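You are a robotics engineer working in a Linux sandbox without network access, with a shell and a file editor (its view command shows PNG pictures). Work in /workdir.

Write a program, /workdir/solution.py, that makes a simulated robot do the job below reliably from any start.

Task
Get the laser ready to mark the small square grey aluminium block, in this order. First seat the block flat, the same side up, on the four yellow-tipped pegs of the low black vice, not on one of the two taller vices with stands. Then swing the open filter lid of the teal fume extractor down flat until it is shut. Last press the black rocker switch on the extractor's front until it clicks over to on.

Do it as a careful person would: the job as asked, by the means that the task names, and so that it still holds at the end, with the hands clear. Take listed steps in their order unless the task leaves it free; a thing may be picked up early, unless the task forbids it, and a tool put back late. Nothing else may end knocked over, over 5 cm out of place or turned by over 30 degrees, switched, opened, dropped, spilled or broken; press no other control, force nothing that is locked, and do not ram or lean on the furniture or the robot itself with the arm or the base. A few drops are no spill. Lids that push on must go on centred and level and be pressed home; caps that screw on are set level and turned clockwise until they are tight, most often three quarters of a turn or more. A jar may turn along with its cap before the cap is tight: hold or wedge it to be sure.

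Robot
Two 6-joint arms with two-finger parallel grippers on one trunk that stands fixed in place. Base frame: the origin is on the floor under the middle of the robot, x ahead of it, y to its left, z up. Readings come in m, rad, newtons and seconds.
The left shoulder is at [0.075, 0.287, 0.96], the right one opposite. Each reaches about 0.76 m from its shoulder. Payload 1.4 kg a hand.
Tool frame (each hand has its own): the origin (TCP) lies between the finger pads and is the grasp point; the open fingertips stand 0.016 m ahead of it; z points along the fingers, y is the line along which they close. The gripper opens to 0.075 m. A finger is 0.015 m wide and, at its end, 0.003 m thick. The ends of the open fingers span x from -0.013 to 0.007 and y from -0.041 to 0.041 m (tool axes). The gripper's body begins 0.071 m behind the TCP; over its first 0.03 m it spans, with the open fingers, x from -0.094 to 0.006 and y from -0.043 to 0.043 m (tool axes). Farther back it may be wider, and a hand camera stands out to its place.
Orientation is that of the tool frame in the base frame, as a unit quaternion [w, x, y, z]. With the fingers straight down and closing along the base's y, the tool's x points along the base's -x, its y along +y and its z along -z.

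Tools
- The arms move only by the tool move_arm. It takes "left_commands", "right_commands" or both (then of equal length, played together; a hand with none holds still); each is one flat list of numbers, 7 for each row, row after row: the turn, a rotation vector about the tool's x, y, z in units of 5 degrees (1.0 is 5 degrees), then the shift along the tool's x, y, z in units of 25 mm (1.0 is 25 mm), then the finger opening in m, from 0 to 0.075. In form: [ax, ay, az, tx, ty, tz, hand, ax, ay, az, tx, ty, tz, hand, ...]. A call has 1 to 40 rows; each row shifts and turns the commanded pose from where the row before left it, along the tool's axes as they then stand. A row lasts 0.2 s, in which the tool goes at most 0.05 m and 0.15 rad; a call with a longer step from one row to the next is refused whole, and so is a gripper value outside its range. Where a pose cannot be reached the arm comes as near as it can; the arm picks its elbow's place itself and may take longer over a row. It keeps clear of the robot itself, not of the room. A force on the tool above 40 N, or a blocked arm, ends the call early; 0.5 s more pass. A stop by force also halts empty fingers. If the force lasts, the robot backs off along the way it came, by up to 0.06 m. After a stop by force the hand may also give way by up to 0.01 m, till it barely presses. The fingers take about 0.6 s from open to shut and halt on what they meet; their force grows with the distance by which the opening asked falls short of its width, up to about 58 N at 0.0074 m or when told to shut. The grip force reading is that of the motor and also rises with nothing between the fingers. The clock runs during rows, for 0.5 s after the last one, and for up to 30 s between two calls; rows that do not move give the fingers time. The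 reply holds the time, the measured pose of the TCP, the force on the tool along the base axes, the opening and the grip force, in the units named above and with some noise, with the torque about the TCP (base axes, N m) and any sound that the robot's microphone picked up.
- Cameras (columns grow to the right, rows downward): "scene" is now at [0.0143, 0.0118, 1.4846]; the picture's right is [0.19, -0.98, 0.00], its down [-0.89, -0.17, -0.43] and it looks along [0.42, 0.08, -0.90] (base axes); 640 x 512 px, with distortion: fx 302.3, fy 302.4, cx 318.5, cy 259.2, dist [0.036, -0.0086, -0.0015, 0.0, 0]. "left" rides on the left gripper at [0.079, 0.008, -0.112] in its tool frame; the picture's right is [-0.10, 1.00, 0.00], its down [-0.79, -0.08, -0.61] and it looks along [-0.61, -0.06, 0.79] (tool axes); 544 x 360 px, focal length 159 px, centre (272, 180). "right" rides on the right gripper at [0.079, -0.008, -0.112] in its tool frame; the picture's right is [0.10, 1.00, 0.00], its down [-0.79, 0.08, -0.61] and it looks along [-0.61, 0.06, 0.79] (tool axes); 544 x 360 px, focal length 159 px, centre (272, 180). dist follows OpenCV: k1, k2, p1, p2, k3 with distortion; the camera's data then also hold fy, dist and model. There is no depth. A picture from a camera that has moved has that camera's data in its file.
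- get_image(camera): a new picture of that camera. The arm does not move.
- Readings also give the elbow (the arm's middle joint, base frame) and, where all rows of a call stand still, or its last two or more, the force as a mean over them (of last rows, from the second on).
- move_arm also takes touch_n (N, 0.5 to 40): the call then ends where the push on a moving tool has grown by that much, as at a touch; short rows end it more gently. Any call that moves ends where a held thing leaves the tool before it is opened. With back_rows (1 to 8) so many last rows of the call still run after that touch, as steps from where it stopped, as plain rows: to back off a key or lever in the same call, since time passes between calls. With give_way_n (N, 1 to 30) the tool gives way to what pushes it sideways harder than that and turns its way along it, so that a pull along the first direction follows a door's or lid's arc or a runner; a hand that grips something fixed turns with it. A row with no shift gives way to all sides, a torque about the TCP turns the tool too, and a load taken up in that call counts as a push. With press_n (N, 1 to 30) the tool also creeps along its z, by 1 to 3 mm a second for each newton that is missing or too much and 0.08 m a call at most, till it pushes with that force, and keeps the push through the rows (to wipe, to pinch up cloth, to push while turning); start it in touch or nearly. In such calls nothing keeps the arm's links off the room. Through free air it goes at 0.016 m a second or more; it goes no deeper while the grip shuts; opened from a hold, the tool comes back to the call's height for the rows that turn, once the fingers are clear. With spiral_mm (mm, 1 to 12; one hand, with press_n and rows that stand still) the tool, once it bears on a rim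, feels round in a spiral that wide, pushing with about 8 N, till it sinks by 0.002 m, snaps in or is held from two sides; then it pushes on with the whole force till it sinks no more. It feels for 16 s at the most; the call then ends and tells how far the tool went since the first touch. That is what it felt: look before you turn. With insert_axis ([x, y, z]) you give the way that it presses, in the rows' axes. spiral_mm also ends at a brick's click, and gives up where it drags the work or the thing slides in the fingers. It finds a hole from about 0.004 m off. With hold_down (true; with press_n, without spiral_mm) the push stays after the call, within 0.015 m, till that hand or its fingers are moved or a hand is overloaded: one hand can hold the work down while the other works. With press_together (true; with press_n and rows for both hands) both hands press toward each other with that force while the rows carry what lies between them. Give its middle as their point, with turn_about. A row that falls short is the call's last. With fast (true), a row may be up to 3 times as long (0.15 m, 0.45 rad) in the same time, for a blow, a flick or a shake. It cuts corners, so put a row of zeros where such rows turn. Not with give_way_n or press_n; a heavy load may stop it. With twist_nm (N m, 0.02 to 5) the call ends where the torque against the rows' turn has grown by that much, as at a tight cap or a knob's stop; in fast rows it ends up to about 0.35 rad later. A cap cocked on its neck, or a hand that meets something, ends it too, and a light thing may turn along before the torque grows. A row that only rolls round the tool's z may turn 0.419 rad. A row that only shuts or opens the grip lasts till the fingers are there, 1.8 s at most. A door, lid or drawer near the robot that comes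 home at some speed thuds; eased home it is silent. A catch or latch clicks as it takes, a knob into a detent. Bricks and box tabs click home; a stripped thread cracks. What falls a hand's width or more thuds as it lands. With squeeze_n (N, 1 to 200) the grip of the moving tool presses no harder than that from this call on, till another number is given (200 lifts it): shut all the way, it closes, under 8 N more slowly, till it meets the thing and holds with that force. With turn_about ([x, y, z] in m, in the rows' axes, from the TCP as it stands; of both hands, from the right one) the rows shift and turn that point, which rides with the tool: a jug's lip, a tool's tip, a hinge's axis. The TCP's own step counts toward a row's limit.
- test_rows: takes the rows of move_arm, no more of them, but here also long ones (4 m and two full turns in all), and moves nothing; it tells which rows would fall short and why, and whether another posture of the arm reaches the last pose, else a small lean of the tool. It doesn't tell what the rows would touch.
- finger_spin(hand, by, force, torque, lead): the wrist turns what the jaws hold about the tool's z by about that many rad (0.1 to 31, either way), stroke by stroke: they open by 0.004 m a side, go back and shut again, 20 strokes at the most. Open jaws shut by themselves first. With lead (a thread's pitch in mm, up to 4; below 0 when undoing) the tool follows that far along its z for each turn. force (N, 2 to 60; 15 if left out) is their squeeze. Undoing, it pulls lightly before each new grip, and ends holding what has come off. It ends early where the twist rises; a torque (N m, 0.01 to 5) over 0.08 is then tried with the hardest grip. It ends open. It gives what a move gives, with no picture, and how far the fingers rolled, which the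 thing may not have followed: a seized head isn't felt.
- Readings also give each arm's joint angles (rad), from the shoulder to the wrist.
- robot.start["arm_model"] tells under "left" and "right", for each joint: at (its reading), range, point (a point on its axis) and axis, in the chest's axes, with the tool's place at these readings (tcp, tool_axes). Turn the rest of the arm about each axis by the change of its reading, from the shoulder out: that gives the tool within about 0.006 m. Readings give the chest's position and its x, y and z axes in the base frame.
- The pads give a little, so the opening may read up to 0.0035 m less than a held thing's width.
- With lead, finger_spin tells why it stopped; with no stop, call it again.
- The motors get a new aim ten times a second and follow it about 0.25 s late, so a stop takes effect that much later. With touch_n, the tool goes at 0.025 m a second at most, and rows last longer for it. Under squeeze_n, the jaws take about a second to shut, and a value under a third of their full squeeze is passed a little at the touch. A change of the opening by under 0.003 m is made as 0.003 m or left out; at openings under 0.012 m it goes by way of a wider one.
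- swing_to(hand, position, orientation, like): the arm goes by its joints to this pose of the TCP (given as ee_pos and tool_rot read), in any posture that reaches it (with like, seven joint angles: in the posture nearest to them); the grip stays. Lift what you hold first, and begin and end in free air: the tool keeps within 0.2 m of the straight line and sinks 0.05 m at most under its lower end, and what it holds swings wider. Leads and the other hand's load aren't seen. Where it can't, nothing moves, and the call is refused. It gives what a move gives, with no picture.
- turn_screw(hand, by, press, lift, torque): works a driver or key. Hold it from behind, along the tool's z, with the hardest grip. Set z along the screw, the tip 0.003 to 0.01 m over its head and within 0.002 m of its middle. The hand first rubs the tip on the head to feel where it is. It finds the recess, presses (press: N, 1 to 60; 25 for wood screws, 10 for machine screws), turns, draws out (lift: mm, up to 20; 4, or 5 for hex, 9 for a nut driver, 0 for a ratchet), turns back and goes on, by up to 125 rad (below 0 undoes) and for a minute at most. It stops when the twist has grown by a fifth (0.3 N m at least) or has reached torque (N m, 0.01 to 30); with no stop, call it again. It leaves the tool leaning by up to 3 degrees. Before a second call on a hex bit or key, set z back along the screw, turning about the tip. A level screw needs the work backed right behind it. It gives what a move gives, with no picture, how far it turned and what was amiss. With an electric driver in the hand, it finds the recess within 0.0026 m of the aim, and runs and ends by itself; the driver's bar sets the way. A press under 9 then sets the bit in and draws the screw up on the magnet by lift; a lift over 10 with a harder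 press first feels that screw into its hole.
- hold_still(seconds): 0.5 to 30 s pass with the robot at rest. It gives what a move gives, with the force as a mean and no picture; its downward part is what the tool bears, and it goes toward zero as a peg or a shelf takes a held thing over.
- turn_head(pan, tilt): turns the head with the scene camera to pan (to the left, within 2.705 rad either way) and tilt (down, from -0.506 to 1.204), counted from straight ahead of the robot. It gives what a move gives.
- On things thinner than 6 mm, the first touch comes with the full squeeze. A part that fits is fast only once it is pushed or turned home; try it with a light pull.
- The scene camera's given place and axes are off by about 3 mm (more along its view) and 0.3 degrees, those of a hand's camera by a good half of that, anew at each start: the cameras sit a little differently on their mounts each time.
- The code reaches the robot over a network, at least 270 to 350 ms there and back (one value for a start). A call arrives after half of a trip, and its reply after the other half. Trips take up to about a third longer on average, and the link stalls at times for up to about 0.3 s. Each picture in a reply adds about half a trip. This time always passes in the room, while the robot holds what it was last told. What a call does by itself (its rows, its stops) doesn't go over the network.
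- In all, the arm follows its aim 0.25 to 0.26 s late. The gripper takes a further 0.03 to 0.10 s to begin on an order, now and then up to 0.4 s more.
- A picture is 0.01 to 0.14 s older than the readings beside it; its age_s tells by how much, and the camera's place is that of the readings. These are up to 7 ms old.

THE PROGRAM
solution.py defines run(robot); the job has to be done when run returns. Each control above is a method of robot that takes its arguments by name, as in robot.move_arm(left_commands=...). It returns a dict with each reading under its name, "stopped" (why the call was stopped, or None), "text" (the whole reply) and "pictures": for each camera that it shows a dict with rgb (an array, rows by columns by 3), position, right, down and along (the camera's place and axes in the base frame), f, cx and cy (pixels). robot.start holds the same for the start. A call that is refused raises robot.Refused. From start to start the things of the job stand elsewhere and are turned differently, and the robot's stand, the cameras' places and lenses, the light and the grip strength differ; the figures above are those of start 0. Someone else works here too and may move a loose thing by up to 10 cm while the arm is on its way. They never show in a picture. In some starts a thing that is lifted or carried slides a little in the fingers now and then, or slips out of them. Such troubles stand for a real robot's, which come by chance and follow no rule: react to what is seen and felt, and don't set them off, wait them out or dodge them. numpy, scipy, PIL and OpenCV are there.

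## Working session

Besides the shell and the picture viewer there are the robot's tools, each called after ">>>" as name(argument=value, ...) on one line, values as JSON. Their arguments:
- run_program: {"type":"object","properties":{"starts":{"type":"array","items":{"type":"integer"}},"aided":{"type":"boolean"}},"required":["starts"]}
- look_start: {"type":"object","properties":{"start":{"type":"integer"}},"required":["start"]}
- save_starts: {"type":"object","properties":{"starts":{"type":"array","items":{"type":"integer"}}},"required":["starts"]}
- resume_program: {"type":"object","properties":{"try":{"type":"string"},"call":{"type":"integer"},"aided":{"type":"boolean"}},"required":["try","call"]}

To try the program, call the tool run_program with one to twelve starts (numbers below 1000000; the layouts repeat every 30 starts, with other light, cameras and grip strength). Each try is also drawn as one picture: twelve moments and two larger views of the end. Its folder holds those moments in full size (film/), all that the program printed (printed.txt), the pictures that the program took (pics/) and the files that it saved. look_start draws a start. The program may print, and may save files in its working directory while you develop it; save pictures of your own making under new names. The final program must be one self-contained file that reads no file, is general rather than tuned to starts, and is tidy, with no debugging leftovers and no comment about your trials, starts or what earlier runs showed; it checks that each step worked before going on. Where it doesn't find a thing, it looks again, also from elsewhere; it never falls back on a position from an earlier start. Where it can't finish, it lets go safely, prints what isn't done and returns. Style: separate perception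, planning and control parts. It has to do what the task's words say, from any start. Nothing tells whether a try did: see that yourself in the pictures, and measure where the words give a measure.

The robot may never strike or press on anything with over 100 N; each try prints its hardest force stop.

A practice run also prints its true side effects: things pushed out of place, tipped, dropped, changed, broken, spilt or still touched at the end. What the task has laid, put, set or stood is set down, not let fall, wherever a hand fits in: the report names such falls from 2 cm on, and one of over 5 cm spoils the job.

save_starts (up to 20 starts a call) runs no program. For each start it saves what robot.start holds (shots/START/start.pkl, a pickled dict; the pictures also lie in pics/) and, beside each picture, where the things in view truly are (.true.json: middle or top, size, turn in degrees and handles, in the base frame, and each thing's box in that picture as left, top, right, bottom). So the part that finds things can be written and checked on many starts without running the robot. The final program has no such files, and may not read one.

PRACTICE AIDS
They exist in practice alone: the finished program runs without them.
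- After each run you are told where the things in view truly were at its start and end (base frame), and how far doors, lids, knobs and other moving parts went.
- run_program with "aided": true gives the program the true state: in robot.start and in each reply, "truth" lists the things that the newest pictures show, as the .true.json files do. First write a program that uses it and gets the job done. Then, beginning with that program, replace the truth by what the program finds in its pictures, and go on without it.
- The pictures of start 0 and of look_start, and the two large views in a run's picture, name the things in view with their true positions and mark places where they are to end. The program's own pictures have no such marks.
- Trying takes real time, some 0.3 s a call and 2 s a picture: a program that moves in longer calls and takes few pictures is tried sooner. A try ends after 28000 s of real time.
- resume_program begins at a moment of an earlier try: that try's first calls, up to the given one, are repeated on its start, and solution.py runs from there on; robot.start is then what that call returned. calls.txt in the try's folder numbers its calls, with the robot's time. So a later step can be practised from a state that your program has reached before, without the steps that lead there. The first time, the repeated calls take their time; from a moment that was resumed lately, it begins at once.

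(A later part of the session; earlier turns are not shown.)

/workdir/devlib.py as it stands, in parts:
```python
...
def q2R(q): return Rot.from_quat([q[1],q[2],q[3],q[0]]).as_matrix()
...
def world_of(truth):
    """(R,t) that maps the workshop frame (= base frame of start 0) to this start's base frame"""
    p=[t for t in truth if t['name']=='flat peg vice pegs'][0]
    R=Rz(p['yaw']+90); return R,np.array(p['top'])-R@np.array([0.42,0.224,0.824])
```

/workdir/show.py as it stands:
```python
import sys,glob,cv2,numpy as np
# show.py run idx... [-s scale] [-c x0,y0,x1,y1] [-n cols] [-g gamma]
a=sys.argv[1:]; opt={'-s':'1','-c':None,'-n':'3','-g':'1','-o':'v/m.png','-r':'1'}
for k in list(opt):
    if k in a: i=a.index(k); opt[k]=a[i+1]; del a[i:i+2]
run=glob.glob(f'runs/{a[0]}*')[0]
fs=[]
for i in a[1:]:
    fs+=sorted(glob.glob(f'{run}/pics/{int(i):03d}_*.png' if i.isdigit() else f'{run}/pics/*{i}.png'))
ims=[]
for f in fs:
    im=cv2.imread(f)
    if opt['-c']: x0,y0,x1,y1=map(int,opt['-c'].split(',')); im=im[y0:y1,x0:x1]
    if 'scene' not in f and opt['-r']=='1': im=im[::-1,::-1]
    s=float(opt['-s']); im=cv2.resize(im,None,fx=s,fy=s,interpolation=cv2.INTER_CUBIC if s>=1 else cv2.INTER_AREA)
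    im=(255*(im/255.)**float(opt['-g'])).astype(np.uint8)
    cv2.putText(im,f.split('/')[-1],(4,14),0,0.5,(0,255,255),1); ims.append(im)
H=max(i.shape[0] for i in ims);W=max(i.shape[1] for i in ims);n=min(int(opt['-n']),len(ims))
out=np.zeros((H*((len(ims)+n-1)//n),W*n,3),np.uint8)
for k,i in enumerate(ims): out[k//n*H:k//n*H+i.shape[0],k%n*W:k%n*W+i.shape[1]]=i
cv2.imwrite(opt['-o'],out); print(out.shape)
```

```bash
cd /workdir; grep cmd runs/006_start15/printed.txt | cut -c1-125; ls runs/006_start15/pics | grep right.png | tr '\n' ' '; python3 show.py 006 $(ls runs/006_start15/pics | grep right.png | tail -20 | cut -c1-3) -n 4 -s 0.9 -g 0.8 -o v/b.png
```

```text
1  right cmd [ 0.22 -0.42  1.  ] err [ 2.8 -1.4 -1.5] rot [-0.1  0.1  0.1] F [3.1, -0.2, 1.4] op 0.0751 q [-0.529, -0.12, 0.0
2  left cmd [0.22 0.4  1.  ] err [-1.3  0.7 -1.2] rot [0.2 0.  0.1] F [-2.8, -3.5, -4.6] op 0.0751 q [-0.459, -0.173, 0.0, 1.
12  left cmd [0.28 0.4  1.  ] err [-0.3  0.5  0.1] rot [ 0.2  0.3 -0.3] F [3.6, 1.8, 3.2] op 0.0751 q [-0.517, -0.393, 0.0, 2
14  left cmd [0.33 0.4  0.92] err [-0.1  2.4  2.4] rot [ 0.5 -0.   0.3] F [-0.2, 0.5, 2.1] op 0.0751 q [-0.503, -0.387, 0.0, 
16  left cmd [0.33 0.4  0.92] err [-0.9 -1.8 -2.4] rot [0.4 0.2 0.2] F [-1.5, -4.0, -0.9] op 0.0751 q [-0.768, -0.192, 0.0, 2
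18  left cmd [0.33 0.4  0.86] err [0.1 0.1 1.6] rot [-0.1 -0.6 -0.2] F [-2.6, -2.5, -0.6] op 0.0751 q [-0.639, -0.047, 0.0, 2
20  left cmd [0.35 0.35 0.86] err [-0.8  0.2 -0.6] rot [ 0.3 -0.7 -0.1] F [-1.4, -0.2, 0.5] op 0.0751 q [-0.218, -0.01, 0.0, 
22  left cmd [0.36 0.31 0.83] err [-3.5 -0.4  0.3] rot [-0.1  0.1 -0.4] F [-2.5, 0.0, 0.7] op 0.0751 q [-0.035, 0.129, 0.0, 2
24  left cmd [0.4  0.31 0.83] err [-33.3  -4.6  -5.9] rot [-1.1  6.1 -1.9] F [-16.0, 0.4, 2.8] op 0.0751 q [-0.012, 0.262, 0.
26  left cmd [0.4  0.31 0.83] err [-33.5  17.   -3.9] rot [3.3 6.9 6.3] F [-13.8, 3.8, 2.0] op 0.0751 q [-0.07, 0.271, 0.0, 2
28  left cmd [0.36 0.25 0.9 ] err [-1.6  1.3 -4.6] rot [-0.1  0.7 -0.1] F [4.0, 0.8, -0.2] op 0.0751 q [0.169, 0.03, 0.0, 2.1
30  left cmd [0.36 0.25 0.93] err [ 0.8  0.1 -1. ] rot [-0.2  0.3  0.3] F [4.0, 1.3, 1.7] op 0.0751 q [0.241, -0.412, 0.0, 2.
32  left cmd [0.36 0.17 0.95] err [-1.   1.1 -1.9] rot [-0.1  0.3 -0.1] F [-2.6, 5.5, -2.6] op 0.0751 q [0.745, -0.19, 0.0, 2
34  left cmd [0.36 0.1  0.95] err [0.2 3.4 0.7] rot [ 0.2 -0.3  0.1] F [-1.7, 5.0, -2.1] op 0.0751 q [0.859, 0.171, 0.0, 1.86
36  left cmd [0.38  0.174 0.88 ] err [ 1.7 -0.7  4.2] rot [-0.4 -0.6  0.2] F [-3.2, 1.1, 1.1] op 0.0751 q [0.429, 0.073, 0.0,
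38  left cmd [0.42  0.174 0.865] err [-2.5 -0.9  0.2] rot [-0.2  0.1  0.2] F [-5.6, 0.5, 0.9] op 0.0751 q [0.386, 0.232, 0.0,
40  left cmd [0.42  0.174 0.865] err [-1.6 -0.7  0.7] rot [-0.  -0.1  0.1] F [-4.9, 1.5, -0.6] op 0.0751 q [0.354, 0.346, 0.0
42  left cmd [0.45  0.174 0.865] err [-0.6 -1.9 -2.5] rot [-0.2  0.6  0.3] F [3.2, -1.5, -0.3] op 0.0751 q [0.353, 0.346, 0.0
44  left cmd [0.48  0.174 0.865] err [ 0.1 -1.2  3. ] rot [-0.4 -0.5  0. ] F [-7.0, 2.2, -0.2] op 0.0751 q [0.314, 0.476, 0.0
46  left cmd [0.45  0.174 0.865] err [ 1.2 -0.7 -2.8] rot [-0.4  0.4  0.2] F [2.3, -0.9, -1.7] op 0.0751 q [0.422, 0.199, 0.0
48  left cmd [0.44  0.14  0.865] err [ 0.4 -1.4  1.2] rot [-0.2 -0.4  0.1] F [-4.3, 0.0, 0.4] op 0.0751 q [0.337, 0.187, 0.0,
50  left cmd [0.44  0.14  0.865] err [-2.8  5.9 -1. ] rot [-0.3  0.7  1.2] F [-9.0, 3.8, -1.1] op 0.0751 q [0.354, 0.396, 0.0
52  left cmd [0.44  0.21  0.865] err [-0.8 -0.   0.5] rot [-0.3 -0.3 -0.3] F [-2.4, 1.5, 0.1] op 0.0751 q [0.391, 0.284, 0.0,
54  left cmd [0.45 0.05 0.9 ] err [-22.8  18.6 -20. ] rot [1.9 3.9 1. ] F [-25.9, 16.4, -4.2] op 0.0751 q [0.501, 0.246, 0.0,
56  left cmd [ 0.48 -0.03  0.9 ] err [-55.6 101.  -25.5] rot [-0.6  1.8  1.5] F [-0.5, 1.2, -0.6] op 0.0751 q [0.501, 0.257, 
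58  left cmd [0.35 0.05 0.95] err [ 0.3 -1.3 -5.8] rot [ 0.3  0.1 -0.1] F [0.9, 0.0, -4.2] op 0.0751 q [0.768, -0.042, 0.0, 2
60  left cmd [0.22 0.4  1.  ] err [ 0.4 -3.6 -2.7] rot [-0.5 -0.9  0.1] F [-2.3, -1.2, -3.1] op 0.0751 q [-0.452, -0.183, 0.0
61  right cmd [ 0.28 -0.4   1.  ] err [ 0.8 -1.1 -0.1] rot [-0.   0.6  0.1] F [1.9, -0.9, 2.5] op 0.0751 q [-0.639, -0.592, 0
63  right cmd [ 0.3  -0.3   1.05] err [ 0.6 -2.5 -1.1] rot [ 0.   0.6 -0.6] F [2.0, 0.7, 3.6] op 0.0751 q [-0.328, -0.789, 0.
65  right cmd [ 0.3  -0.15  1.05] err [-0.9 -4.1 -6.1] rot [-0.4  0.6 -0.2] F [-0.8, -2.7, -1.0] op 0.0751 q [0.569, -0.712, 
67  right cmd [ 0.35 -0.1   0.95] err [-0.8 -3.1 -2.9] rot [ 0.1  0.3 -0.6] F [-2.5, -2.2, -0.9] op 0.0751 q [0.538, -0.183, 
69  right cmd [ 0.4  -0.1   0.92] err [ 1.2 -2.6 -0.8] rot [ 0.6  0.  -0.2] F [-3.1, -5.1, -0.3] op 0.0751 q [0.672, 0.201, 0
71  right cmd [ 0.35 -0.25  0.95] err [ 3.7  0.5 -1.4] rot [ 0.1 -0.1 -0.1] F [1.2, 1.5, 0.0] op 0.0751 q [0.199, -0.199, 0.0
73  right cmd [ 0.42 -0.25  0.88] err [-2.8 -1.3 -1.1] rot [-0.1  0.3 -0.1] F [-5.7, 0.3, 0.6] op 0.0751 q [0.155, 0.131, 0.0
75  right cmd [ 0.42 -0.25  0.86] err [ 0.8 -0.7 -4. ] rot [-0.3  0.6 -0.4] F [5.3, 1.3, -1.3] op 0.0751 q [0.073, 0.073, 0.0
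77  right cmd [ 0.42 -0.23  0.86] err [ 0.6 -2.1 -1.1] rot [0.4 0.  0.2] F [-0.9, -1.9, 0.9] op 0.0751 q [0.332, 0.12, 0.0, 2
79  right cmd [ 0.45 -0.24  0.92] err [-0.6 -0.6 -7.5] rot [-0.1  0.7 -0.3] F [-4.1, 0.0, -2.4] op 0.0751 q [0.194, 0.044, 0.
81  right cmd [ 0.5  -0.26  0.92] err [ 1.  -0.2 -0.6] rot [-0.1 -0.5 -0.4] F [-5.9, -0.2, -0.9] op 0.0 q [0.113, 0.195, 0.0,
83  right cmd [ 0.53 -0.27  0.92] err [1.4 1.  0.6] rot [-0.3 -0.7 -0.2] F [-8.3, 0.0, -1.4] op 0.0 q [0.075, 0.469, 0.0, 1.5
85  right cmd [ 0.57 -0.27  0.93] err [0.9 0.2 2.1] rot [-0.3 -0.9 -0.3] F [-9.7, -0.4, -1.6] op 0.0 q [0.066, 0.625, 0.0, 1.
87  right cmd [ 0.6  -0.27  0.95] err [ 0.2  0.8 -0.2] rot [-0.2 -0.6 -0.4] F [-4.2, -0.1, -1.8] op 0.0 q [0.065, 0.789, 0.0,
89  right cmd [ 0.53 -0.27  0.93] err [15.4 29.  12.5] rot [ 2.3 -4.2  5.3] F [12.1, 8.4, 2.4] op 0.0 q [0.021, 0.412, 0.0, 1
91  right cmd [ 0.53 -0.27  0.93] err [ 1.3 -3.7 -6. ] rot [-0.1  0.8 -0.8] F [7.9, 1.3, -0.8] op 0.0 q [0.176, 0.29, 0.0, 1.
93  right cmd [ 0.5  -0.26  0.88] err [27.6  6.9 24.9] rot [ 1.3 -7.   0.4] F [6.7, 1.4, 3.0] op 0.0 q [0.117, 0.269, 0.0, 2.
95  right cmd [ 0.5  -0.25  0.84] err [29.3 20.8 33.3] rot [ 3.6 -7.9  2.4] F [1.7, 4.0, 4.8] op 0.0 q [0.159, 0.349, 0.0, 2.
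97  right cmd [ 0.5  -0.24  0.83] err [26.1 13.7 34.3] rot [ 2.9 -7.4  1.7] F [0.4, 2.4, 7.7] op 0.0 q [0.113, 0.368, 0.0, 2.
99  right cmd [ 0.5  -0.24  0.83] err [28.8 13.5 32.1] rot [ 3.  -8.   1.3] F [-4.9, 1.9, 5.9] op 0.0 q [0.099, 0.435, 0.0, 1
101  right cmd [ 0.5  -0.26  0.85] err [11.9 33.8 14.5] rot [ 5.1 -3.3  6.4] F [1.5, 4.9, 1.6] op 0.0 q [0.213, 0.335, 0.0, 2
103  right cmd [ 0.49 -0.26  0.86] err [ 2.3 -2.4 -2.2] rot [ 0.2  0.1 -0.8] F [2.2, 0.3, -1.3] op 0.0 q [0.251, 0.337, 0.0, 
105  right cmd [ 0.49 -0.26  0.86] err [3.2 0.  1.9] rot [-0.4 -0.4 -0.1] F [-0.6, 1.2, -0.6] op 0.0 q [-0.002, 0.319, 0.0, 2
000_right.png 073_right.png 075_right.png 078_right.png 080_right.png 083_right.png 085_right.png 087_right.png 090_right.png 092_right.png 095_right.png 097_right.png 099_right.png 102_right.png 104_right.png 106_right.png 109_right.png 111_right.png 113_right.png 116_right.png 118_right.png 120_right.png 123_right.png 125_right.png (1620, 1960, 3)
```

View /workdir/v/b.png

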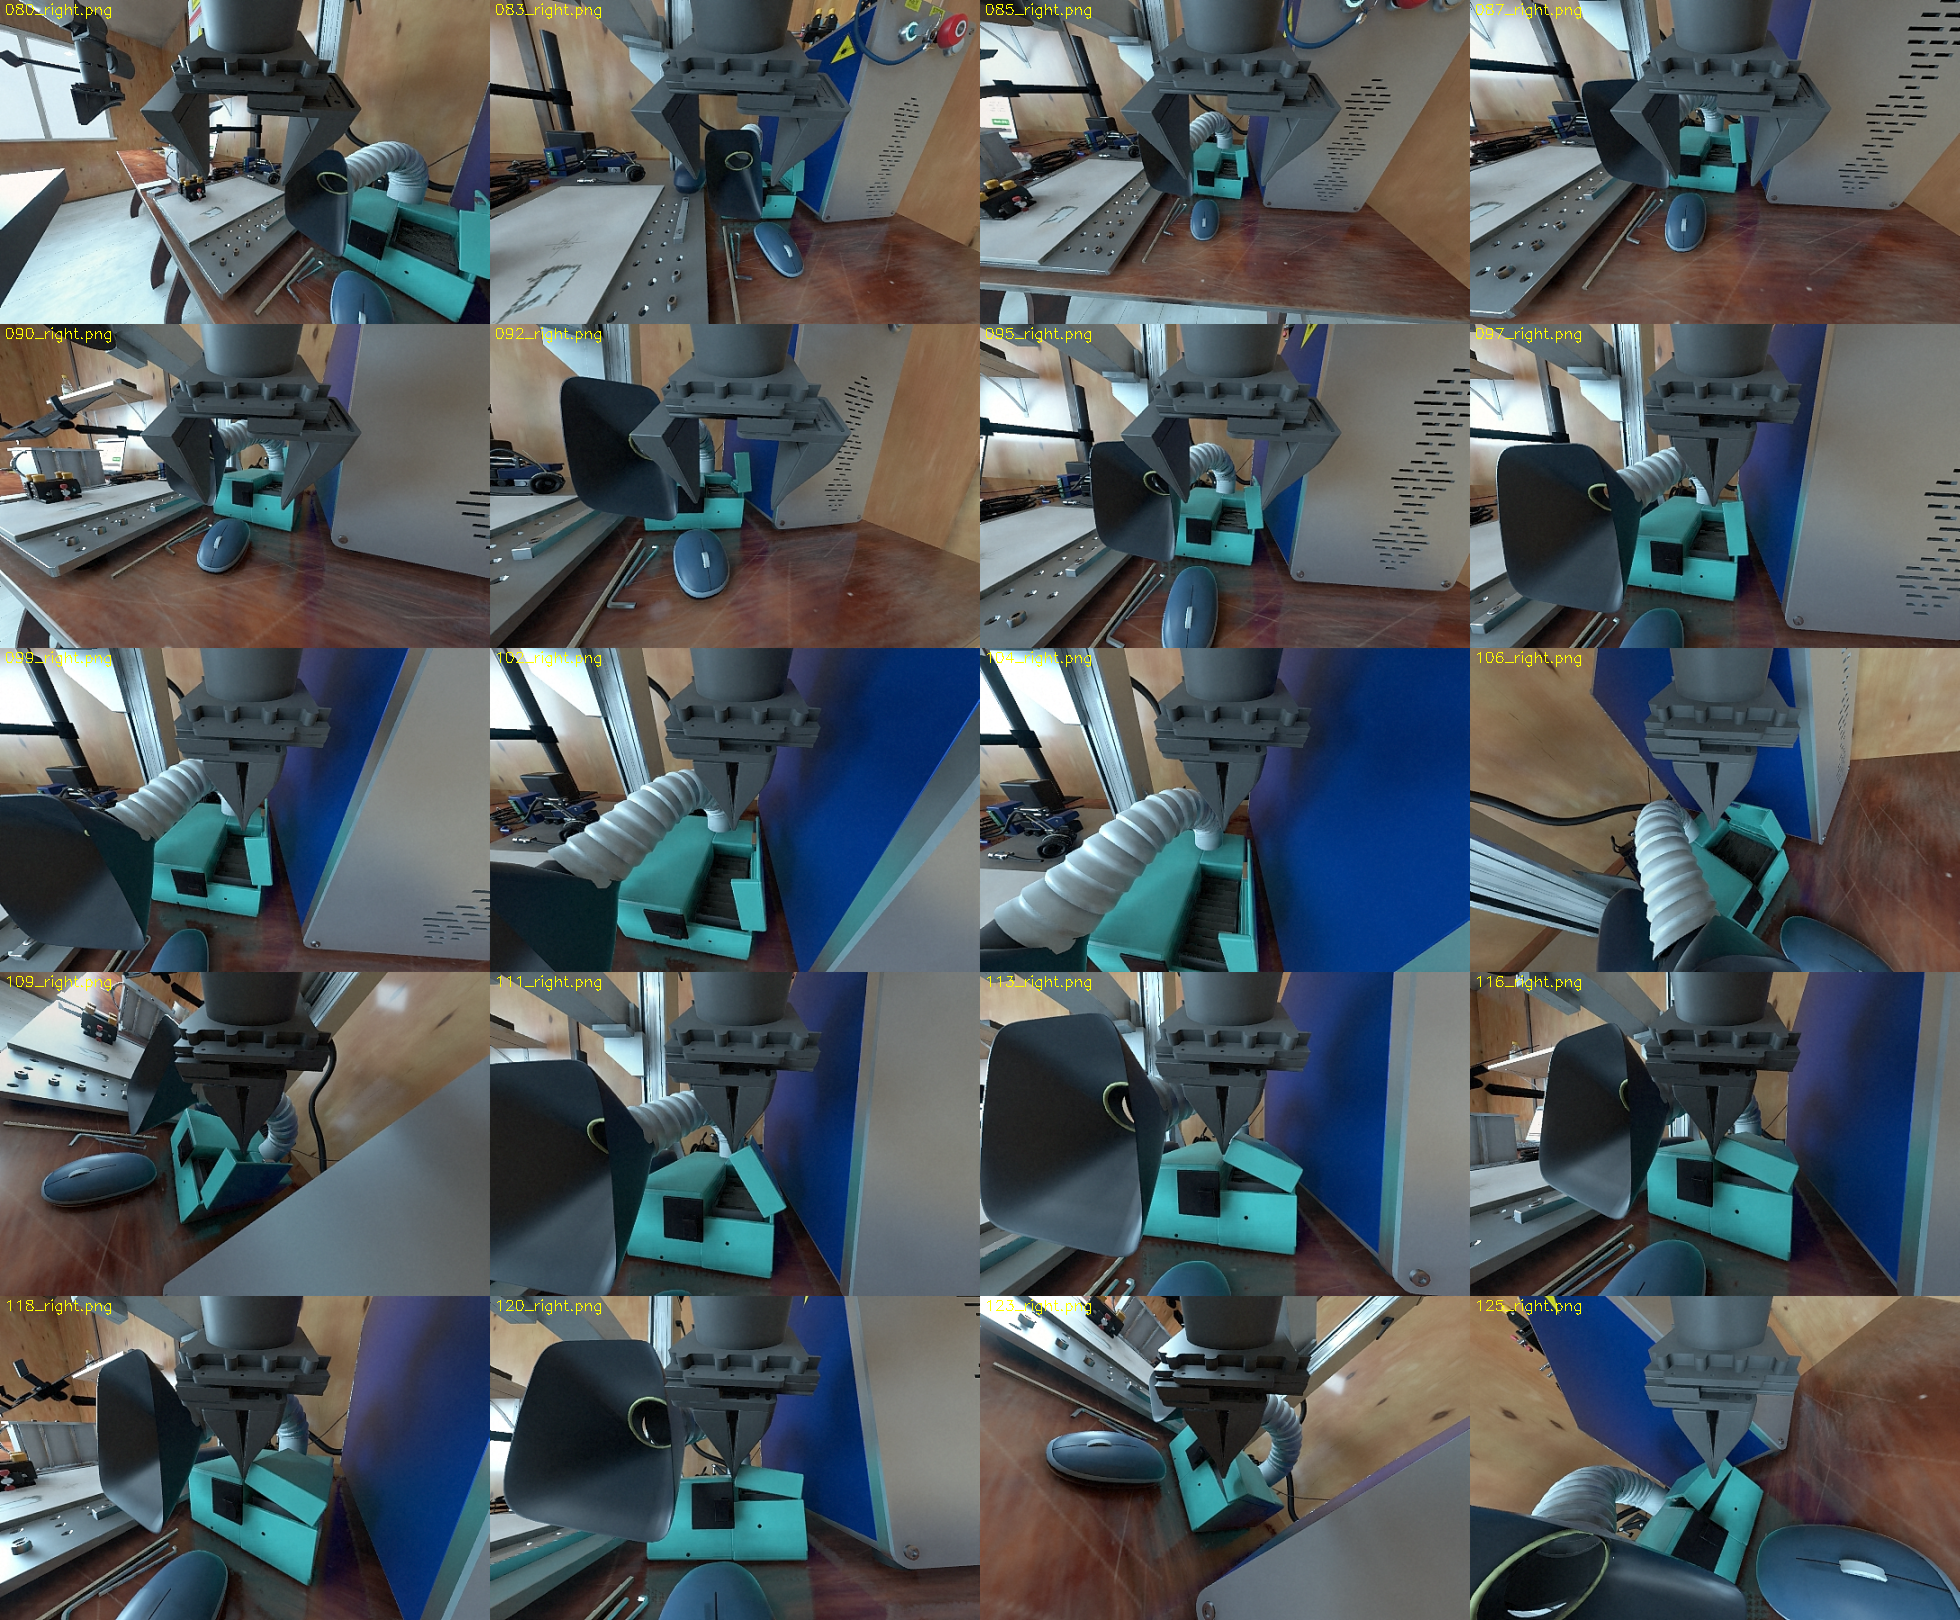

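```bash
cd /workdir; cat > sfm_data.py <<'E'
from devlib import *
import json,glob,cv2
def start_frame(s):
    for c in ['scene','left','right']:
        T=json.load(open(f'/workdir/shots/{s%30}/pics/000_{c}.true.json'))['things']
        if any(t['name']=='flat peg vice pegs' for t in T): return world_of(T)
def views_of(log,s,name):
    W,t=start_frame(s); out=[]; last=None
    for i,r in enumerate(log):
        if 'left_ee_pos' in r: last=r
        for c,p in r['pictures'].items():
            R=np.stack([p['right'],p['down'],p['along']],1); u,_,vt=np.linalg.svd(R); R=u@vt
            v=dict(id=f'{name}:{i}:{c}',cam=c,start=s,rgb=p['rgb'],R=W.T@R,p=W.T@(p['position']-t),fx=p['f'],fy=p.get('fy',p['f']),cx=p['cx'],cy=p['cy'],dist=np.array(p.get('dist',np.zeros(5))),W=W,t=t,
               q={h:np.array(last[h+'_joint angles']) for h in('left','right')},
               tool={h:(W.T@(np.array(last[h+'_ee_pos'])-t),W.T@q2R(last[h+'_tool_rot'])) for h in('left','right')},op={h:last[h+'_opening'] for h in('left','right')})
            out.append(v)
    return out
def load_all():
    V=[]
    V+=views_of(pickle.load(open('runs/006_start15/log.pkl','rb')),15,'006')
    V+=views_of(pickle.load(open('runs/005_start0/log.pkl','rb')),0,'005')
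    for s in range(1,30):
        if s==15: continue
        V+=[v for v in views_of([pickle.load(open(f'shots/{s}/start.pkl','rb'))],s,f's{s}') if v['cam']=='scene']
    return V
def norm(v,uv):
    K=np.array([[v['fx'],0,v['cx']],[0,v['fy'],v['cy']],[0,0,1]])
    return cv2.undistortPoints(np.array(uv,float).reshape(-1,1,2)+0.5,K,v['dist']).reshape(-1,2)
def proj(v,X,R=None,p=None):
    R=v['R'] if R is None else R; p=v['p'] if p is None else p
    Y=(np.asarray(X,float).reshape(-1,3)-p)@R
    x=Y[:,:2]/np.maximum(Y[:,2:],1e-4); r2=np.minimum((x**2).sum(1),3); k1,k2,p1,p2,k3=v['dist']
    f=1+k1*r2+k2*r2**2
    xd=np.c_[x[:,0]*f+2*p1*x[:,0]*x[:,1]+p2*(r2+2*x[:,0]**2),x[:,1]*f+p1*(r2+2*x[:,1]**2)+2*p2*x[:,0]*x[:,1]]
    return xd*[v['fx'],v['fy']]+[v['cx']-0.5,v['cy']-0.5],Y[:,2]
E
cat > sfm1.py <<'E'
from sfm_data import *
V=load_all(); print(len(V))
sift=cv2.SIFT_create(2500,contrastThreshold=0.012,edgeThreshold=12,enable_precise_upscale=True)
for v in V:
    g=cv2.cvtColor(v['rgb'],cv2.COLOR_RGB2GRAY); g=(255*(g/255.)**0.7).astype(np.uint8)
    m=np.full(g.shape,255,np.uint8)
    if v['cam']!='scene':
        cv2.fillPoly(m,[np.array([[150,225],[205,150],[320,150],[392,225],[392,270],[340,310],[335,360],[210,360],[205,310],[150,270]])],0)
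    kp,de=sift.detectAndCompute(g,m)
    de=np.sqrt(de/de.sum(1,keepdims=True))
    v['uv']=np.array([k.pt for k in kp]); v['de']=de.astype(np.float32); v['x']=norm(v,v['uv'])
print([len(v['uv']) for v in V])
M={}
for i in range(len(V)):
    for j in range(i+1,len(V)):
        a,b=V[i],V[j]
        S=a['de']@b['de'].T
        k=S.argmax(1); back=S.argmax(0); s1=S[np.arange(len(k)),k]; S[np.arange(len(k)),k]=-1; s2=S.max(1)
        ok=(back[k]==np.arange(len(k)))&(np.sqrt(np.maximum(2-2*s1,0))<0.85*np.sqrt(2-2*s2))
        ia=np.where(ok)[0]; ib=k[ok]
        if len(ia)<12: continue
        da=np.c_[a['x'][ia],np.ones(len(ia))]@a['R'].T; db=np.c_[b['x'][ib],np.ones(len(ia))]@b['R'].T
        da/=np.linalg.norm(da,axis=1)[:,None]; db/=np.linalg.norm(db,axis=1)[:,None]
        # loose gate: some depth along ray a is seen near ray b
        dep=np.geomspace(0.08,2.5,25); X=a['p']+da[:,None]*dep[None,:,None]; e=X-b['p']; e/=np.linalg.norm(e,axis=2,keepdims=True)
        ang=np.degrees(np.arccos(np.clip((e*db[:,None]).sum(2),-1,1))); ang[X[...,2]<-0.1]=99
        g=ang.min(1)<(2 if a['cam']==b['cam']=='scene' else 10)
        ia,ib=ia[g],ib[g]
        if len(ia)<12: continue
        E,m=cv2.findEssentialMat(a['x'][ia],b['x'][ib],np.eye(3),cv2.USAC_ACCURATE,0.999,1.0/170)
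        if m is None: continue
        m=m.ravel()>0
        if m.sum()>=12: M[i,j]=(ia[m],ib[m])
print(len(M))
for i,v in enumerate(V): print(v['id'],sum(len(m[0]) for k,m in M.items() if i in k),end='; ')
pickle.dump(([{k:v[k] for k in('uv','x','de')} for v in V],M),open('sfm_matches.pkl','wb'))
E
time python3 sfm1.py
```

```text
106
[1412, 500, 499, 1286, 1540, 1224, 1396, 871, 867, 736, 693, 509, 608, 578, 558, 580, 642, 726, 726, 514, 523, 577, 633, 646, 584, 655, 606, 643, 553, 551, 754, 507, 654, 588, 552, 734, 722, 800, 722, 594, 650, 387, 317, 338, 332, 607, 436, 229, 287, 354, 417, 330, 466, 559, 2413, 957, 564, 2501, 639, 668, 627, 603, 704, 2472, 651, 681, 2500, 689, 1439, 1195, 731, 718, 2500, 912, 2474, 691, 2458, 902, 1564, 1407, 2369, 1921, 2324, 1867, 1422, 2071, 1547, 1446, 1663, 2008, 1792, 2194, 1453, 1859, 2013, 2493, 2285, 2500, 1320, 2192, 1807, 2500, 2431, 2248, 1405, 1238]
1252
006:0:scene 4862; 006:0:right 325; 006:0:left 527; 006:4:scene 7643; 006:6:scene 5948; 006:8:scene 6148; 006:10:scene 6492; 006:13:left 429; 006:15:left 486; 006:17:left 254; 006:19:left 320; 006:21:left 378; 006:23:left 533; 006:25:left 323; 006:27:left 344; 006:29:left 759; 006:31:left 445; 006:33:left 506; 006:35:left 414; 006:37:left 653; 006:39:left 807; 006:41:left 771; 006:43:left 781; 006:45:left 437; 006:47:left 388; 006:49:left 453; 006:51:left 189; 006:53:left 366; 006:55:left 574; 006:57:left 585; 006:59:left 375; 006:62:right 255; 006:64:right 301; 006:66:right 170; 006:68:right 60; 006:70:right 146; 006:72:right 506; 006:74:right 292; 006:76:right 88; 006:78:right 101; 006:80:right 376; 006:82:right 217; 006:84:right 99; 006:86:right 57; 006:88:right 50; 006:90:right 89; 006:92:right 21; 006:94:right 127; 006:96:right 76; 006:98:right 77; 006:100:right 20; 006:102:right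 58; 006:104:right 45; 006:106:right 147; 005:0:scene 5115; 005:0:right 421; 005:0:left 667; 005:4:scene 12570; 005:6:left 729; 005:8:left 562; 005:10:left 496; 005:12:left 689; 005:14:left 697; 005:15:scene 11092; 005:17:left 338; 005:19:left 409; 005:20:scene 11186; 005:22:left 251; 005:25:right 657; 005:27:right 485; 005:29:right 604; 005:31:right 609; 005:32:scene 11826; 005:34:right 189; 005:35:scene 11992; 005:37:right 54; 005:38:scene 11590; 005:40:right 68; s1:0:scene 7902; s2:0:scene 5282; s3:0:scene 7083; s4:0:scene 7089; s5:0:scene 8009; s6:0:scene 7616; s7:0:scene 4130; s8:0:scene 8263; s9:0:scene 6484; s10:0:scene 4332; s11:0:scene 5818; s12:0:scene 6521; s13:0:scene 4485; s14:0:scene 6324; s16:0:scene 7020; s17:0:scene 7524; s18:0:scene 7097; s19:0:scene 8364; s20:0:scene 9191; s21:0:scene 8838; s22:0:scene 4700; s23:0:scene 9014; s24:0:scene 8419; s25:0:scene 7924; s26:0:scene 7035; s27:0:scene 6141; s28:0:scene 4863; s29:0:scene 6857; 
real	0m48.757s
user	1m28.948s
sys	0m2.003s
```

```bash
cd /workdir; cat > ba.py <<'E'
from sfm_data import *
import scipy.sparse as sp, scipy.linalg as sl
def skew(v):
    S=np.zeros(v.shape[:-1]+(3,3)); S[...,0,1]=-v[...,2];S[...,0,2]=v[...,1];S[...,1,0]=v[...,2];S[...,1,2]=-v[...,0];S[...,2,0]=-v[...,1];S[...,2,1]=v[...,0]; return S
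def triang(R,p,ci,pi,x,n):
    d=np.einsum('nij,nj->ni',R[ci],np.c_[x,np.ones(len(x))]); d/=np.linalg.norm(d,axis=1)[:,None]
    P=np.eye(3)-d[:,:,None]*d[:,None]; A=np.zeros((n,3,3)); b=np.zeros((n,3))
    np.add.at(A,pi,P); np.add.at(b,pi,np.einsum('nij,nj->ni',P,p[ci]))
    ev=np.linalg.eigvalsh(A)
    return np.linalg.solve(A+1e-9*np.eye(3),b[...,None])[...,0],np.sqrt(np.maximum(ev[:,0],0)/np.maximum(ev[:,2],1e-9))
def resid(R,p,X,ci,pi,x,f):
    Y=np.einsum('nji,nj->ni',R[ci],X[pi]-p[ci]); z=np.maximum(Y[:,2],1e-3)
    return (Y[:,:2]/z[:,None]-x)*f[ci,None],Y
def bundle(R,p,X,ci,pi,x,f,R0,p0,sr,spos,c=1.0,iters=10,Xp=None,w0=None):
    nc,n=len(R),len(X); R=R.copy();p=p.copy();X=X.copy()
    for it in range(iters):
        r,Y=resid(R,p,X,ci,pi,x,f); z=np.maximum(Y[:,2],1e-2)
        w=1/(1+(r**2).sum(1)/c**2)/0.5**2*(Y[:,2]>0.02)
        if w0 is not None: w=w*w0
        D=np.zeros((len(r),2,3)); D[:,0,0]=D[:,1,1]=1/z; D[:,:,2]=-Y[:,:2]/z[:,None]**2; D*=f[ci,None,None]
        JX=D@R[ci].transpose(0,2,1); Jc=np.concatenate([JX@skew(X[pi]-p[ci]),-JX],2)
        U=np.zeros((nc,6,6)); np.add.at(U,ci,Jc.transpose(0,2,1)@Jc*w[:,None,None])
        gc=np.zeros((nc,6)); np.add.at(gc,ci,np.einsum('nki,nk->ni',Jc,r*w[:,None]))
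        Vv=np.zeros((n,3,3)); np.add.at(Vv,pi,JX.transpose(0,2,1)@JX*w[:,None,None]); Vv+=np.eye(3)*300
        gx=np.zeros((n,3)); np.add.at(gx,pi,np.einsum('nki,nk->ni',JX,r*w[:,None]))
        if Xp is not None:
            for k,(x0,s) in Xp.items(): Vv[k]+=np.diag(1/np.array(s)**2); gx[k]+=(X[k]-x0)/np.array(s)**2
        e=np.c_[Rot.from_matrix(R@R0.transpose(0,2,1)).as_rotvec(),p-p0]; pw=np.c_[np.repeat(1/sr[:,None]**2,3,1),np.repeat(1/spos[:,None]**2,3,1)]
        U[:,np.arange(6),np.arange(6)]+=pw; gc+=pw*e
        Wm=Jc.transpose(0,2,1)@JX*w[:,None,None]
        rows=(ci[:,None,None]*6+np.arange(6)[None,:,None])+np.zeros((1,1,3),int); cols=(pi[:,None,None]*3+np.arange(3)[None,None,:])+np.zeros((1,6,1),int)
        Ws=sp.csr_matrix((Wm.ravel(),(rows.ravel(),cols.ravel())),shape=(6*nc,3*n))
        Vi=sp.bsr_matrix((np.linalg.inv(Vv),np.arange(n),np.arange(n+1))).tocsr()
        S=sl.block_diag(*U)-(Ws@Vi@Ws.T).toarray()
        dc=-np.linalg.solve(S,gc.ravel()-Ws@(Vi@gx.ravel())); dx=-(Vi@(gx.ravel()+Ws.T@dc)).reshape(-1,3); dc=dc.reshape(-1,6)
        R=Rot.from_rotvec(dc[:,:3]).as_matrix()@R; p=p+dc[:,3:]; X=X+dx*np.minimum(1,0.1/np.maximum(np.linalg.norm(dx,axis=1),1e-9))[:,None]
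    r,_=resid(R,p,X,ci,pi,x,f); e=np.linalg.norm(r,axis=1)
    print('c',c,'obs',len(e),'median',np.median(e).round(3),'inl',(e<1.5).mean().round(3))
    return R,p,X,e
E
cat > sfm2.py <<'E'
from ba import *
V=load_all(); F,M=pickle.load(open('sfm_matches.pkl','rb'))
R0=np.array([v['R'] for v in V]); p0=np.array([v['p'] for v in V]); f=np.array([v['fx'] for v in V])
sc=np.array([v['cam']=='scene' for v in V]); sr=np.radians(np.where(sc,0.3,4)); spos=np.where(sc,0.003,0.012)
def tracks(M):
    par={}; mem={}
    def find(a):
        if a not in par: par[a]=a; mem[a]={a[0]:a[1]}
        while par[a]!=a: par[a]=par[par[a]]; a=par[a]
        return a
    for (i,j),(a,b) in sorted(M.items(),key=lambda m:-len(m[1][0])):
        for u,w in zip(a,b):
            x,y=find((i,u)),find((j,w))
            if x!=y and not(mem[x].keys()&mem[y].keys()): par[y]=x; mem[x].update(mem.pop(y))
    return [m for m in mem.values() if len(m)>=2]
R,p=R0,p0
for rnd in range(3):
    MM=M
    if rnd:
        MM={}
        for (i,j),(a,b) in M.items():
            n=len(a); ci=np.r_[[i]*n,[j]*n]; pi=np.r_[np.arange(n),np.arange(n)]; x=np.r_[F[i]['x'][a],F[j]['x'][b]]
            X,pl=triang(R,p,ci,pi,x,n); r,Y=resid(R,p,X,ci,pi,x,f); e=np.linalg.norm(r,axis=1).reshape(2,-1).max(0)
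            ok=(e<(4 if rnd==1 else 1.5))|(pl<0.005)
            if ok.sum()>4: MM[i,j]=(a[ok],b[ok])
    T=tracks(MM)
    ci=np.array([c for t in T for c in t]); pi=np.array([k for k,t in enumerate(T) for c in t]); x=np.array([F[c]['x'][u] for t in T for c,u in t.items()])
    X,pl=triang(R,p,ci,pi,x,len(T)); r,Y=resid(R,p,X,ci,pi,x,f)
    zmin=np.full(len(T),9.); np.minimum.at(zmin,pi,Y[:,2])
    good=(pl>0.015)&(zmin>0.05)&(np.linalg.norm(X,axis=1)<4)&~((X[:,0]<0.3)&(X[:,2]>0.3))&(X[:,2]>-0.1)
    k=good[pi]; ci,x=ci[k],x[k]; pi=(np.cumsum(good)-1)[pi[k]]; X=X[good]
    for c in ([15,6,3,1.5,1] if rnd==0 else [3,1.5,1,0.7]):
        R,p,X,e=bundle(R,p,X,ci,pi,x,f,R0,p0,sr,spos,c,6)
for i,v in enumerate(V):
    if v['cam']=='scene' and i>10: continue
    s=''
    if v['cam']!='scene':
        tp,tR=v['tool'][v['cam']]; dR=R[i]@R0[i].T; s=f"tcp {((p[i]+dR@(tp-p0[i])-tp)*1000).round(1)}"
    print(i,v['id'],((ci==i)&(e<1.5)).sum(),'rot',np.degrees(Rot.from_matrix(R[i]@R0[i].T).as_rotvec()).round(1),'cam',((p[i]-p0[i])*1000).round(1),s)
pickle.dump((R,p,X,ci,pi,x,e),open('sfm.pkl','wb'))
E
time python3 sfm2.py
```

```text
c 15 obs 44851 median 0.699 inl 0.76
c 6 obs 44851 median 0.622 inl 0.792
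c 3 obs 44851 median 0.566 inl 0.817
c 1.5 obs 44851 median 0.499 inl 0.826
c 1 obs 44851 median 0.455 inl 0.823
c 3 obs 45517 median 0.54 inl 0.83
c 1.5 obs 45517 median 0.483 inl 0.84
c 1 obs 45517 median 0.443 inl 0.836
c 0.7 obs 45517 median 0.405 inl 0.83
c 3 obs 45126 median 0.517 inl 0.845
c 1.5 obs 45126 median 0.469 inl 0.852
c 1 obs 45126 median 0.433 inl 0.848
c 0.7 obs 45126 median 0.398 inl 0.841
0 006:0:scene 559 rot [ 0.1  0.2 -0. ] cam [ 1.8 -2.4  2.4] 
1 006:0:right 100 rot [-0.9  3.8 -2.8] cam [7.4 0.3 9.1] tcp [ 0.1 -5.1  3.8]
2 006:0:left 134 rot [1.3 0.8 1.7] cam [ 2.6 -4.7  1.6] tcp [1.3 0.1 0.4]
3 006:4:scene 642 rot [0.2 0.2 0. ] cam [ 1.3 -2.4  2.5] 
4 006:6:scene 689 rot [0.  0.3 0. ] cam [ 1.  -3.2  2.6] 
5 006:8:scene 560 rot [0.3 0.1 0.1] cam [ 0.3 -2.   1.9] 
6 006:10:scene 670 rot [0.1 0.2 0.1] cam [-0.4 -2.3  1.8] 
7 006:13:left 203 rot [-1.8  1.3  1.3] cam [  2.9 -11.2   3.9] tcp [  1.6 -10.3   1.3]
8 006:15:left 220 rot [-2.2  1.3  1.4] cam [  2.2 -11.4   4. ] tcp [ 1.8 -9.   1.1]
9 006:17:left 93 rot [-2.4  1.8  0.8] cam [ -0.2 -13.4   5.2] tcp [  1.2 -11.3   4.7]
10 006:19:left 101 rot [-2.   1.7  1.3] cam [ -1.1 -12.5   5.7] tcp [  0.  -10.6   4.9]
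11 006:21:left 164 rot [-1.3  1.6  1.6] cam [ 0.5 -9.2  5.3] tcp [-0.4 -7.5  2.9]
12 006:23:left 223 rot [-0.9  1.6  1.7] cam [ 2.2 -7.4  6.6] tcp [ 0.2 -5.4  3.7]
13 006:25:left 151 rot [-0.9  1.5  1.3] cam [ 2.9 -7.2  7.2] tcp [-0.1 -6.4  4.2]
14 006:27:left 156 rot [-0.4  1.7  2.2] cam [-0.7 -7.3  6.9] tcp [-2.4 -4.2  4.2]
15 006:29:left 249 rot [-0.6  1.6  1.6] cam [ 2.1 -5.3  5.6] tcp [ 0.  -3.   2.5]
16 006:31:left 174 rot [-1.1  1.7  1.1] cam [ 1.7 -5.3  4.1] tcp [ 1.4 -3.   0.2]
17 006:33:left 197 rot [-0.4  0.8  0.7] cam [ 4.6 -0.7  3.3] tcp [4.3 0.9 1.3]
18 006:35:left 173 rot [-0.1  0.5  1.1] cam [5.4 1.3 3.6] tcp [4.1 3.6 2.4]
19 006:37:left 190 rot [-0.4  1.5  1.3] cam [ 1.3 -4.1  5.9] tcp [-0.  -1.6  2.7]
20 006:39:left 236 rot [-0.4  1.8  1.2] cam [ 1.4 -4.2  6.5] tcp [-0.4 -1.9  2.6]
21 006:41:left 221 rot [-0.1  1.8  1.5] cam [ 1.7 -4.7  6.8] tcp [-0.6 -2.1  3.3]
22 006:43:left 257 rot [-0.5  1.9  1.3] cam [ 1.2 -4.3  5.7] tcp [-0.7 -2.1  1.6]
23 006:45:left 161 rot [-0.4  1.9  1.3] cam [ 1.  -4.7  5.8] tcp [-1.1 -2.5  2. ]
24 006:47:left 143 rot [-0.8  1.7  0.9] cam [ 1.9 -2.8  4.5] tcp [ 1.9 -0.6  0.4]
25 006:49:left 127 rot [-0.2  2.3  0.9] cam [-2.9 -3.8  5.4] tcp [-2.  -2.1  1.2]
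26 006:51:left 63 rot [0.3 2.1 1.8] cam [-3.8 -1.6  6.7] tcp [-3.6  1.2  3.4]
27 006:53:left 164 rot [-0.6  1.1  1.3] cam [ 4.1 -1.2  5. ] tcp [1.9 0.9 2.1]
28 006:55:left 112 rot [0.3 2.5 1.4] cam [-4.1 -0.2  5.8] tcp [-2.8  2.2  1.3]
29 006:57:left 122 rot [0.3 2.4 1.3] cam [-2.5 -1.   5.6] tcp [-1.4  1.3  1.2]
30 006:59:left 130 rot [0.5 1.9 1.1] cam [-0.7 -0.8  4.5] tcp [-0.1  1.6  0. ]
31 006:62:right 98 rot [ 5.7  4.  -1.9] cam [ 9.3 12.7 -1.1] tcp [ 7.6 11.  -9.9]
32 006:64:right 146 rot [ 4.2  5.  -1.8] cam [ 2.4  9.4 -4. ] tcp [  4.7   4.6 -11.7]
33 006:66:right 85 rot [-0.5  4.8 -1.6] cam [ 5.  -4.6 -4.4] tcp [  7.6  -7.8 -14.8]
34 006:68:right 39 rot [-1.3  5.1 -2.2] cam [ 2.7 -6.4  2. ] tcp [  4.  -10.6  -8.3]
35 006:70:right 106 rot [-1.4  3.2 -2.1] cam [  9.3 -11.4   5.3] tcp [  6.1 -17.   -1.2]
36 006:72:right 172 rot [ 0.7  4.6 -2.1] cam [ 5.8 -0.3  5.1] tcp [ 1.1 -4.1 -4.7]
37 006:74:right 166 rot [ 0.9  4.8 -2.2] cam [4.8 1.2 7.1] tcp [-0.2 -2.5 -3. ]
38 006:76:right 65 rot [ 1.9  5.7 -1.8] cam [2.6 3.6 3.3] tcp [ 1.3  0.6 -7.4]
39 006:78:right 66 rot [ 0.3  4.1 -2. ] cam [ 6.3 -3.7  5.2] tcp [ 2.9 -8.1 -4.2]
40 006:80:right 149 rot [ 1.4  5.  -1.7] cam [ 4.1 -0.6  3.6] tcp [ 1.7 -3.9 -7.9]
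41 006:82:right 78 rot [ 1.7  4.9 -1.9] cam [3.2 2.7 3.2] tcp [ 1.1 -1.  -8.3]
42 006:84:right 49 rot [ 1.   3.4 -2.4] cam [-3.2  5.5  4. ] tcp [-6.4  1.2 -3.3]
43 006:86:right 50 rot [ 1.4  2.5 -2.2] cam [-2.5  2.4 -6.1] tcp [ -4.9  -0.9 -11.5]
44 006:88:right 39 rot [ 1.7  3.  -1.9] cam [-0.9  0.3 -8.1] tcp [ -3.8  -2.1 -14.5]
45 006:90:right 71 rot [ 1.8  4.8 -1.7] cam [7.6 2.  3. ] tcp [-0.1  1.2 -7.4]
46 006:92:right 18 rot [1.9 9.3 1.3] cam [ 22.9  -2.7 -12.6] tcp [ 10.9   1.6 -26.1]
47 006:94:right 41 rot [ 1.7  4.9 -1.7] cam [-0.1  3.2  5.6] tcp [-0.8 -0.6 -5.9]
48 006:96:right 38 rot [ 2.2  5.1 -0.8] cam [2.  1.5 5.4] tcp [ 1.5 -0.2 -6.3]
49 006:98:right 38 rot [ 1.1  5.2 -2.6] cam [-0.9  8.6  5.4] tcp [ 0.3  3.  -5.5]
50 006:100:right 15 rot [ 0.7  5.  -2.8] cam [-2.5  9.2  6.4] tcp [-2.1  3.8 -3.1]
51 006:102:right 27 rot [ 1.2  4.7 -0.9] cam [0.  3.8 2.9] tcp [ 1.2  1.2 -8.5]
52 006:104:right 34 rot [ 3.5  5.3 -0.2] cam [ 7.7 -8.3 -5.9] tcp [  5.3  -6.9 -12. ]
53 006:106:right 105 rot [ 1.9  3.2 -1.3] cam [ 6.4  1.5 -1.1] tcp [ 3.3 -0.1 -9.8]
55 005:0:right 121 rot [0.  1.  1.6] cam [-0.5 -1.1  4.9] tcp [-2.6  1.2  3.6]
56 005:0:left 138 rot [ 1.8  1.7 -3.1] cam [2.3 7.4 6.1] tcp [-1.5  6.8  3.5]
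58 005:6:left 230 rot [ 0.5  2.4 -3. ] cam [0.4 3.3 7.8] tcp [-3.4 -1.7  3.1]
59 005:8:left 203 rot [ 0.3  2.3 -3.1] cam [0.4 1.7 8.7] tcp [-3.3 -3.9  4.1]
60 005:10:left 158 rot [ 1.7  2.7 -3. ] cam [-0.3  7.6  7.6] tcp [-3.8  3.2  1.6]
61 005:12:left 185 rot [ 1.8  2.8 -3.1] cam [-1.1  6.5  8. ] tcp [-4.5  1.7  1.8]
62 005:14:left 217 rot [ 1.7  2.8 -3.1] cam [-1.2  6.4  7.8] tcp [-4.6  1.6  1.5]
64 005:17:left 121 rot [ 2.9  2.7 -2.2] cam [-1.7  8.   3.9] tcp [-2.2  3.  -3.1]
65 005:19:left 109 rot [ 2.4  1.3 -2.4] cam [2.1 5.5 4.8] tcp [-1.8  1.6 -1.3]
67 005:22:left 140 rot [ 2.3  3.9 -2.3] cam [-5.5  7.1  4.7] tcp [-3.5  2.8 -0.5]
68 005:25:right 225 rot [-0.5  1.6  2. ] cam [ 0.5 -4.   7. ] tcp [-1.5 -0.2  3.5]
69 005:27:right 218 rot [-1.   1.7  2.1] cam [-1.1 -3.6  6.5] tcp [-2.2  1.1  2.3]
70 005:29:right 165 rot [-0.9  1.7  2. ] cam [-2.  -3.2  5.9] tcp [-3.   1.1  1.8]
71 005:31:right 161 rot [-0.9  1.7  2. ] cam [-1.9 -3.5  6. ] tcp [-2.9  0.8  1.8]
73 005:34:right 123 rot [-2.1 -0.3  2. ] cam [-9.8  1.6 -1.6] tcp [-7.1  4.1  1.7]
75 005:37:right 44 rot [-2.6 -0.4  1.8] cam [-5.9  0.7 -2.2] tcp [-3.4  3.6  2. ]
77 005:40:right 28 rot [-3.2  0.9  0.7] cam [-3.5 -4.3  6. ] tcp [-2.9 -0.7  3.5]
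real	0m24.110s
user	0m23.390s
sys	0m0.749s
```

```bash
cd /workdir; cat > kin0.py <<'E'
from sfm_data import *
from scipy.optimize import least_squares
def fk(model,q,chest=np.array([0,0,0.96])):
    R=np.eye(3); t=np.zeros(3)
    for k in (0,1,3,4,5,6):
        a=np.array(model['axis'][k]); a/=np.linalg.norm(a); c=np.array(model['point'][k]); Rk=rv(a*(q[k]-model['at'][k]))
        t=t+R@(c-Rk@c); R=R@Rk
    u,_,vt=np.linalg.svd(np.array(model['tool_axes']).T)
    return R@model['tcp']+t+chest,R@u@vt
if __name__=='__main__':
  V=load_all(); R,p,X,ci,pi,x,e=pickle.load(open('sfm.pkl','rb'))
  for s in (15,0):
    st=pickle.load(open(f'shots/{s}/start.pkl','rb'))
    for h in('left','right'):
        m=st['arm_model'][h]; I=[i for i,v in enumerate(V) if v['start']==s and v['cam']==h and ((ci==i)&(e<1.5)).sum()>60]
        def res(o):
            out=[]
            for i in I:
                v=V[i]; q=v['q'][h]; t0,R0=fk(m,q); t1,R1=fk(m,q+np.insert(o[:6],2,0))
                W=v['W']; dRm=W.T@R1@R0.T@W; dtm=W.T@(t1-t0)+o[6:9]
                tp,tR=v['tool'][h]; dR=R[i]@v['R'].T; dt=p[i]+dR@(tp-v['p'])-tp
                out.append(np.r_[np.degrees(Rot.from_matrix(dR@dRm.T).as_rotvec())*3,(dt-dtm)*1000])
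            return np.r_[np.ravel(out),o[6:]*1000]
        o=least_squares(res,np.zeros(9),loss='soft_l1').x
        print(s,h,np.degrees(o[:6]).round(2),o[6:]*1000); r=res(o)[:-3].reshape(-1,6)/[3,3,3,1,1,1]; print(r.std(0).round(2),np.abs(r).max(0).round(1))
        print('fk err',max(np.linalg.norm(V[i]['W'].T@(fk(m,V[i]['q'][h])[0]-V[i]['t'])-V[i]['tool'][h][0]) for i in I))
  for h in ('left','right'):
    m=st['arm_model'][h]
    # zero pose
    Rr=np.eye(3); t=np.zeros(3)
    for k in (0,1,3,4,5,6):
        a=np.array(m['axis'][k]); c=np.array(m['point'][k]); print(k,Rr@c+t,Rr@a); Rk=rv(a*([0,0,0,np.pi/2,0,np.pi/2,0][k]-m['at'][k])); t=t+Rr@(c-Rk@c); Rr=Rr@Rk
    print(fk(m,[0,0,0,np.pi/2,0,np.pi/2,0]))
E
python3 kin0.py
```

```text
15 left [ 0.04 -0.29  0.83  1.13 -0.2   1.76] [ 8.2057 -2.634   6.3756]
[0.22 0.16 0.19 1.05 1.2  1.28] [0.5 0.5 0.6 2.1 2.4 5.1]
fk err 0.0009158447679393561
15 right [-0.04 -0.65  1.02  4.23 -0.25  2.71] [21.6227 -2.0244  3.2232]
[0.36 0.5  0.24 1.53 1.5  1.48] [0.9 1.4 0.5 3.9 4.  2.9]
fk err 0.0006253801699468471
0 left [ 0.06  0.38 -0.75  2.89 -0.4  -3.08] [ 3.5921 -0.4395  3.3123]
[0.19 0.23 0.09 0.99 1.5  1.14] [0.4 0.5 0.2 2.4 3.6 2.9]
fk err 0.0006740909931530504
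0 right [ 0.07  0.33 -0.01  0.56 -0.89 -1.86] [0.0371 0.2355 5.6376]
[0.3  0.71 0.19 1.79 0.75 0.82] [0.8 1.2 0.4 4.1 1.4 1.5]
fk err 0.0007408285005246733
0 [ 0.06    0.3    -0.0409] [ 0.  0. -1.]
1 [0.08 0.3  0.  ] [0.0001 1.     0.    ]
3 [0.08  0.3   0.264] [0.0001 1.     0.    ]
4 [0.325  0.2999 0.324 ] [ 0.0001  1.     -0.    ]
5 [0.399  0.3    0.3635] [-0.  0.  1.]
6 [0.4342 0.3    0.324 ] [-1.      0.      0.0001]
(array([0.5652, 0.3   , 1.24  ]), array([[-0.    ,  0.    ,  1.    ],
       [-0.0001,  1.    , -0.    ],
       [-1.    , -0.0001, -0.    ]]))
0 [ 0.06   -0.3    -0.0409] [0. 0. 1.]
1 [ 0.08 -0.3   0.  ] [-0.  1.  0.]
3 [ 0.0799 -0.3     0.264 ] [-0.  1. -0.]
4 [ 0.325 -0.3    0.324] [-0.  1. -0.]
5 [ 0.399  -0.3     0.3635] [ 0.0001  0.     -1.    ]
6 [ 0.4343 -0.3     0.324 ] [1.     0.     0.0001]
(array([ 0.5653, -0.3   ,  1.24  ]), array([[ 0.0001, -0.    ,  1.    ],
       [-0.    ,  1.    ,  0.    ],
       [-1.    , -0.    ,  0.0001]]))
```

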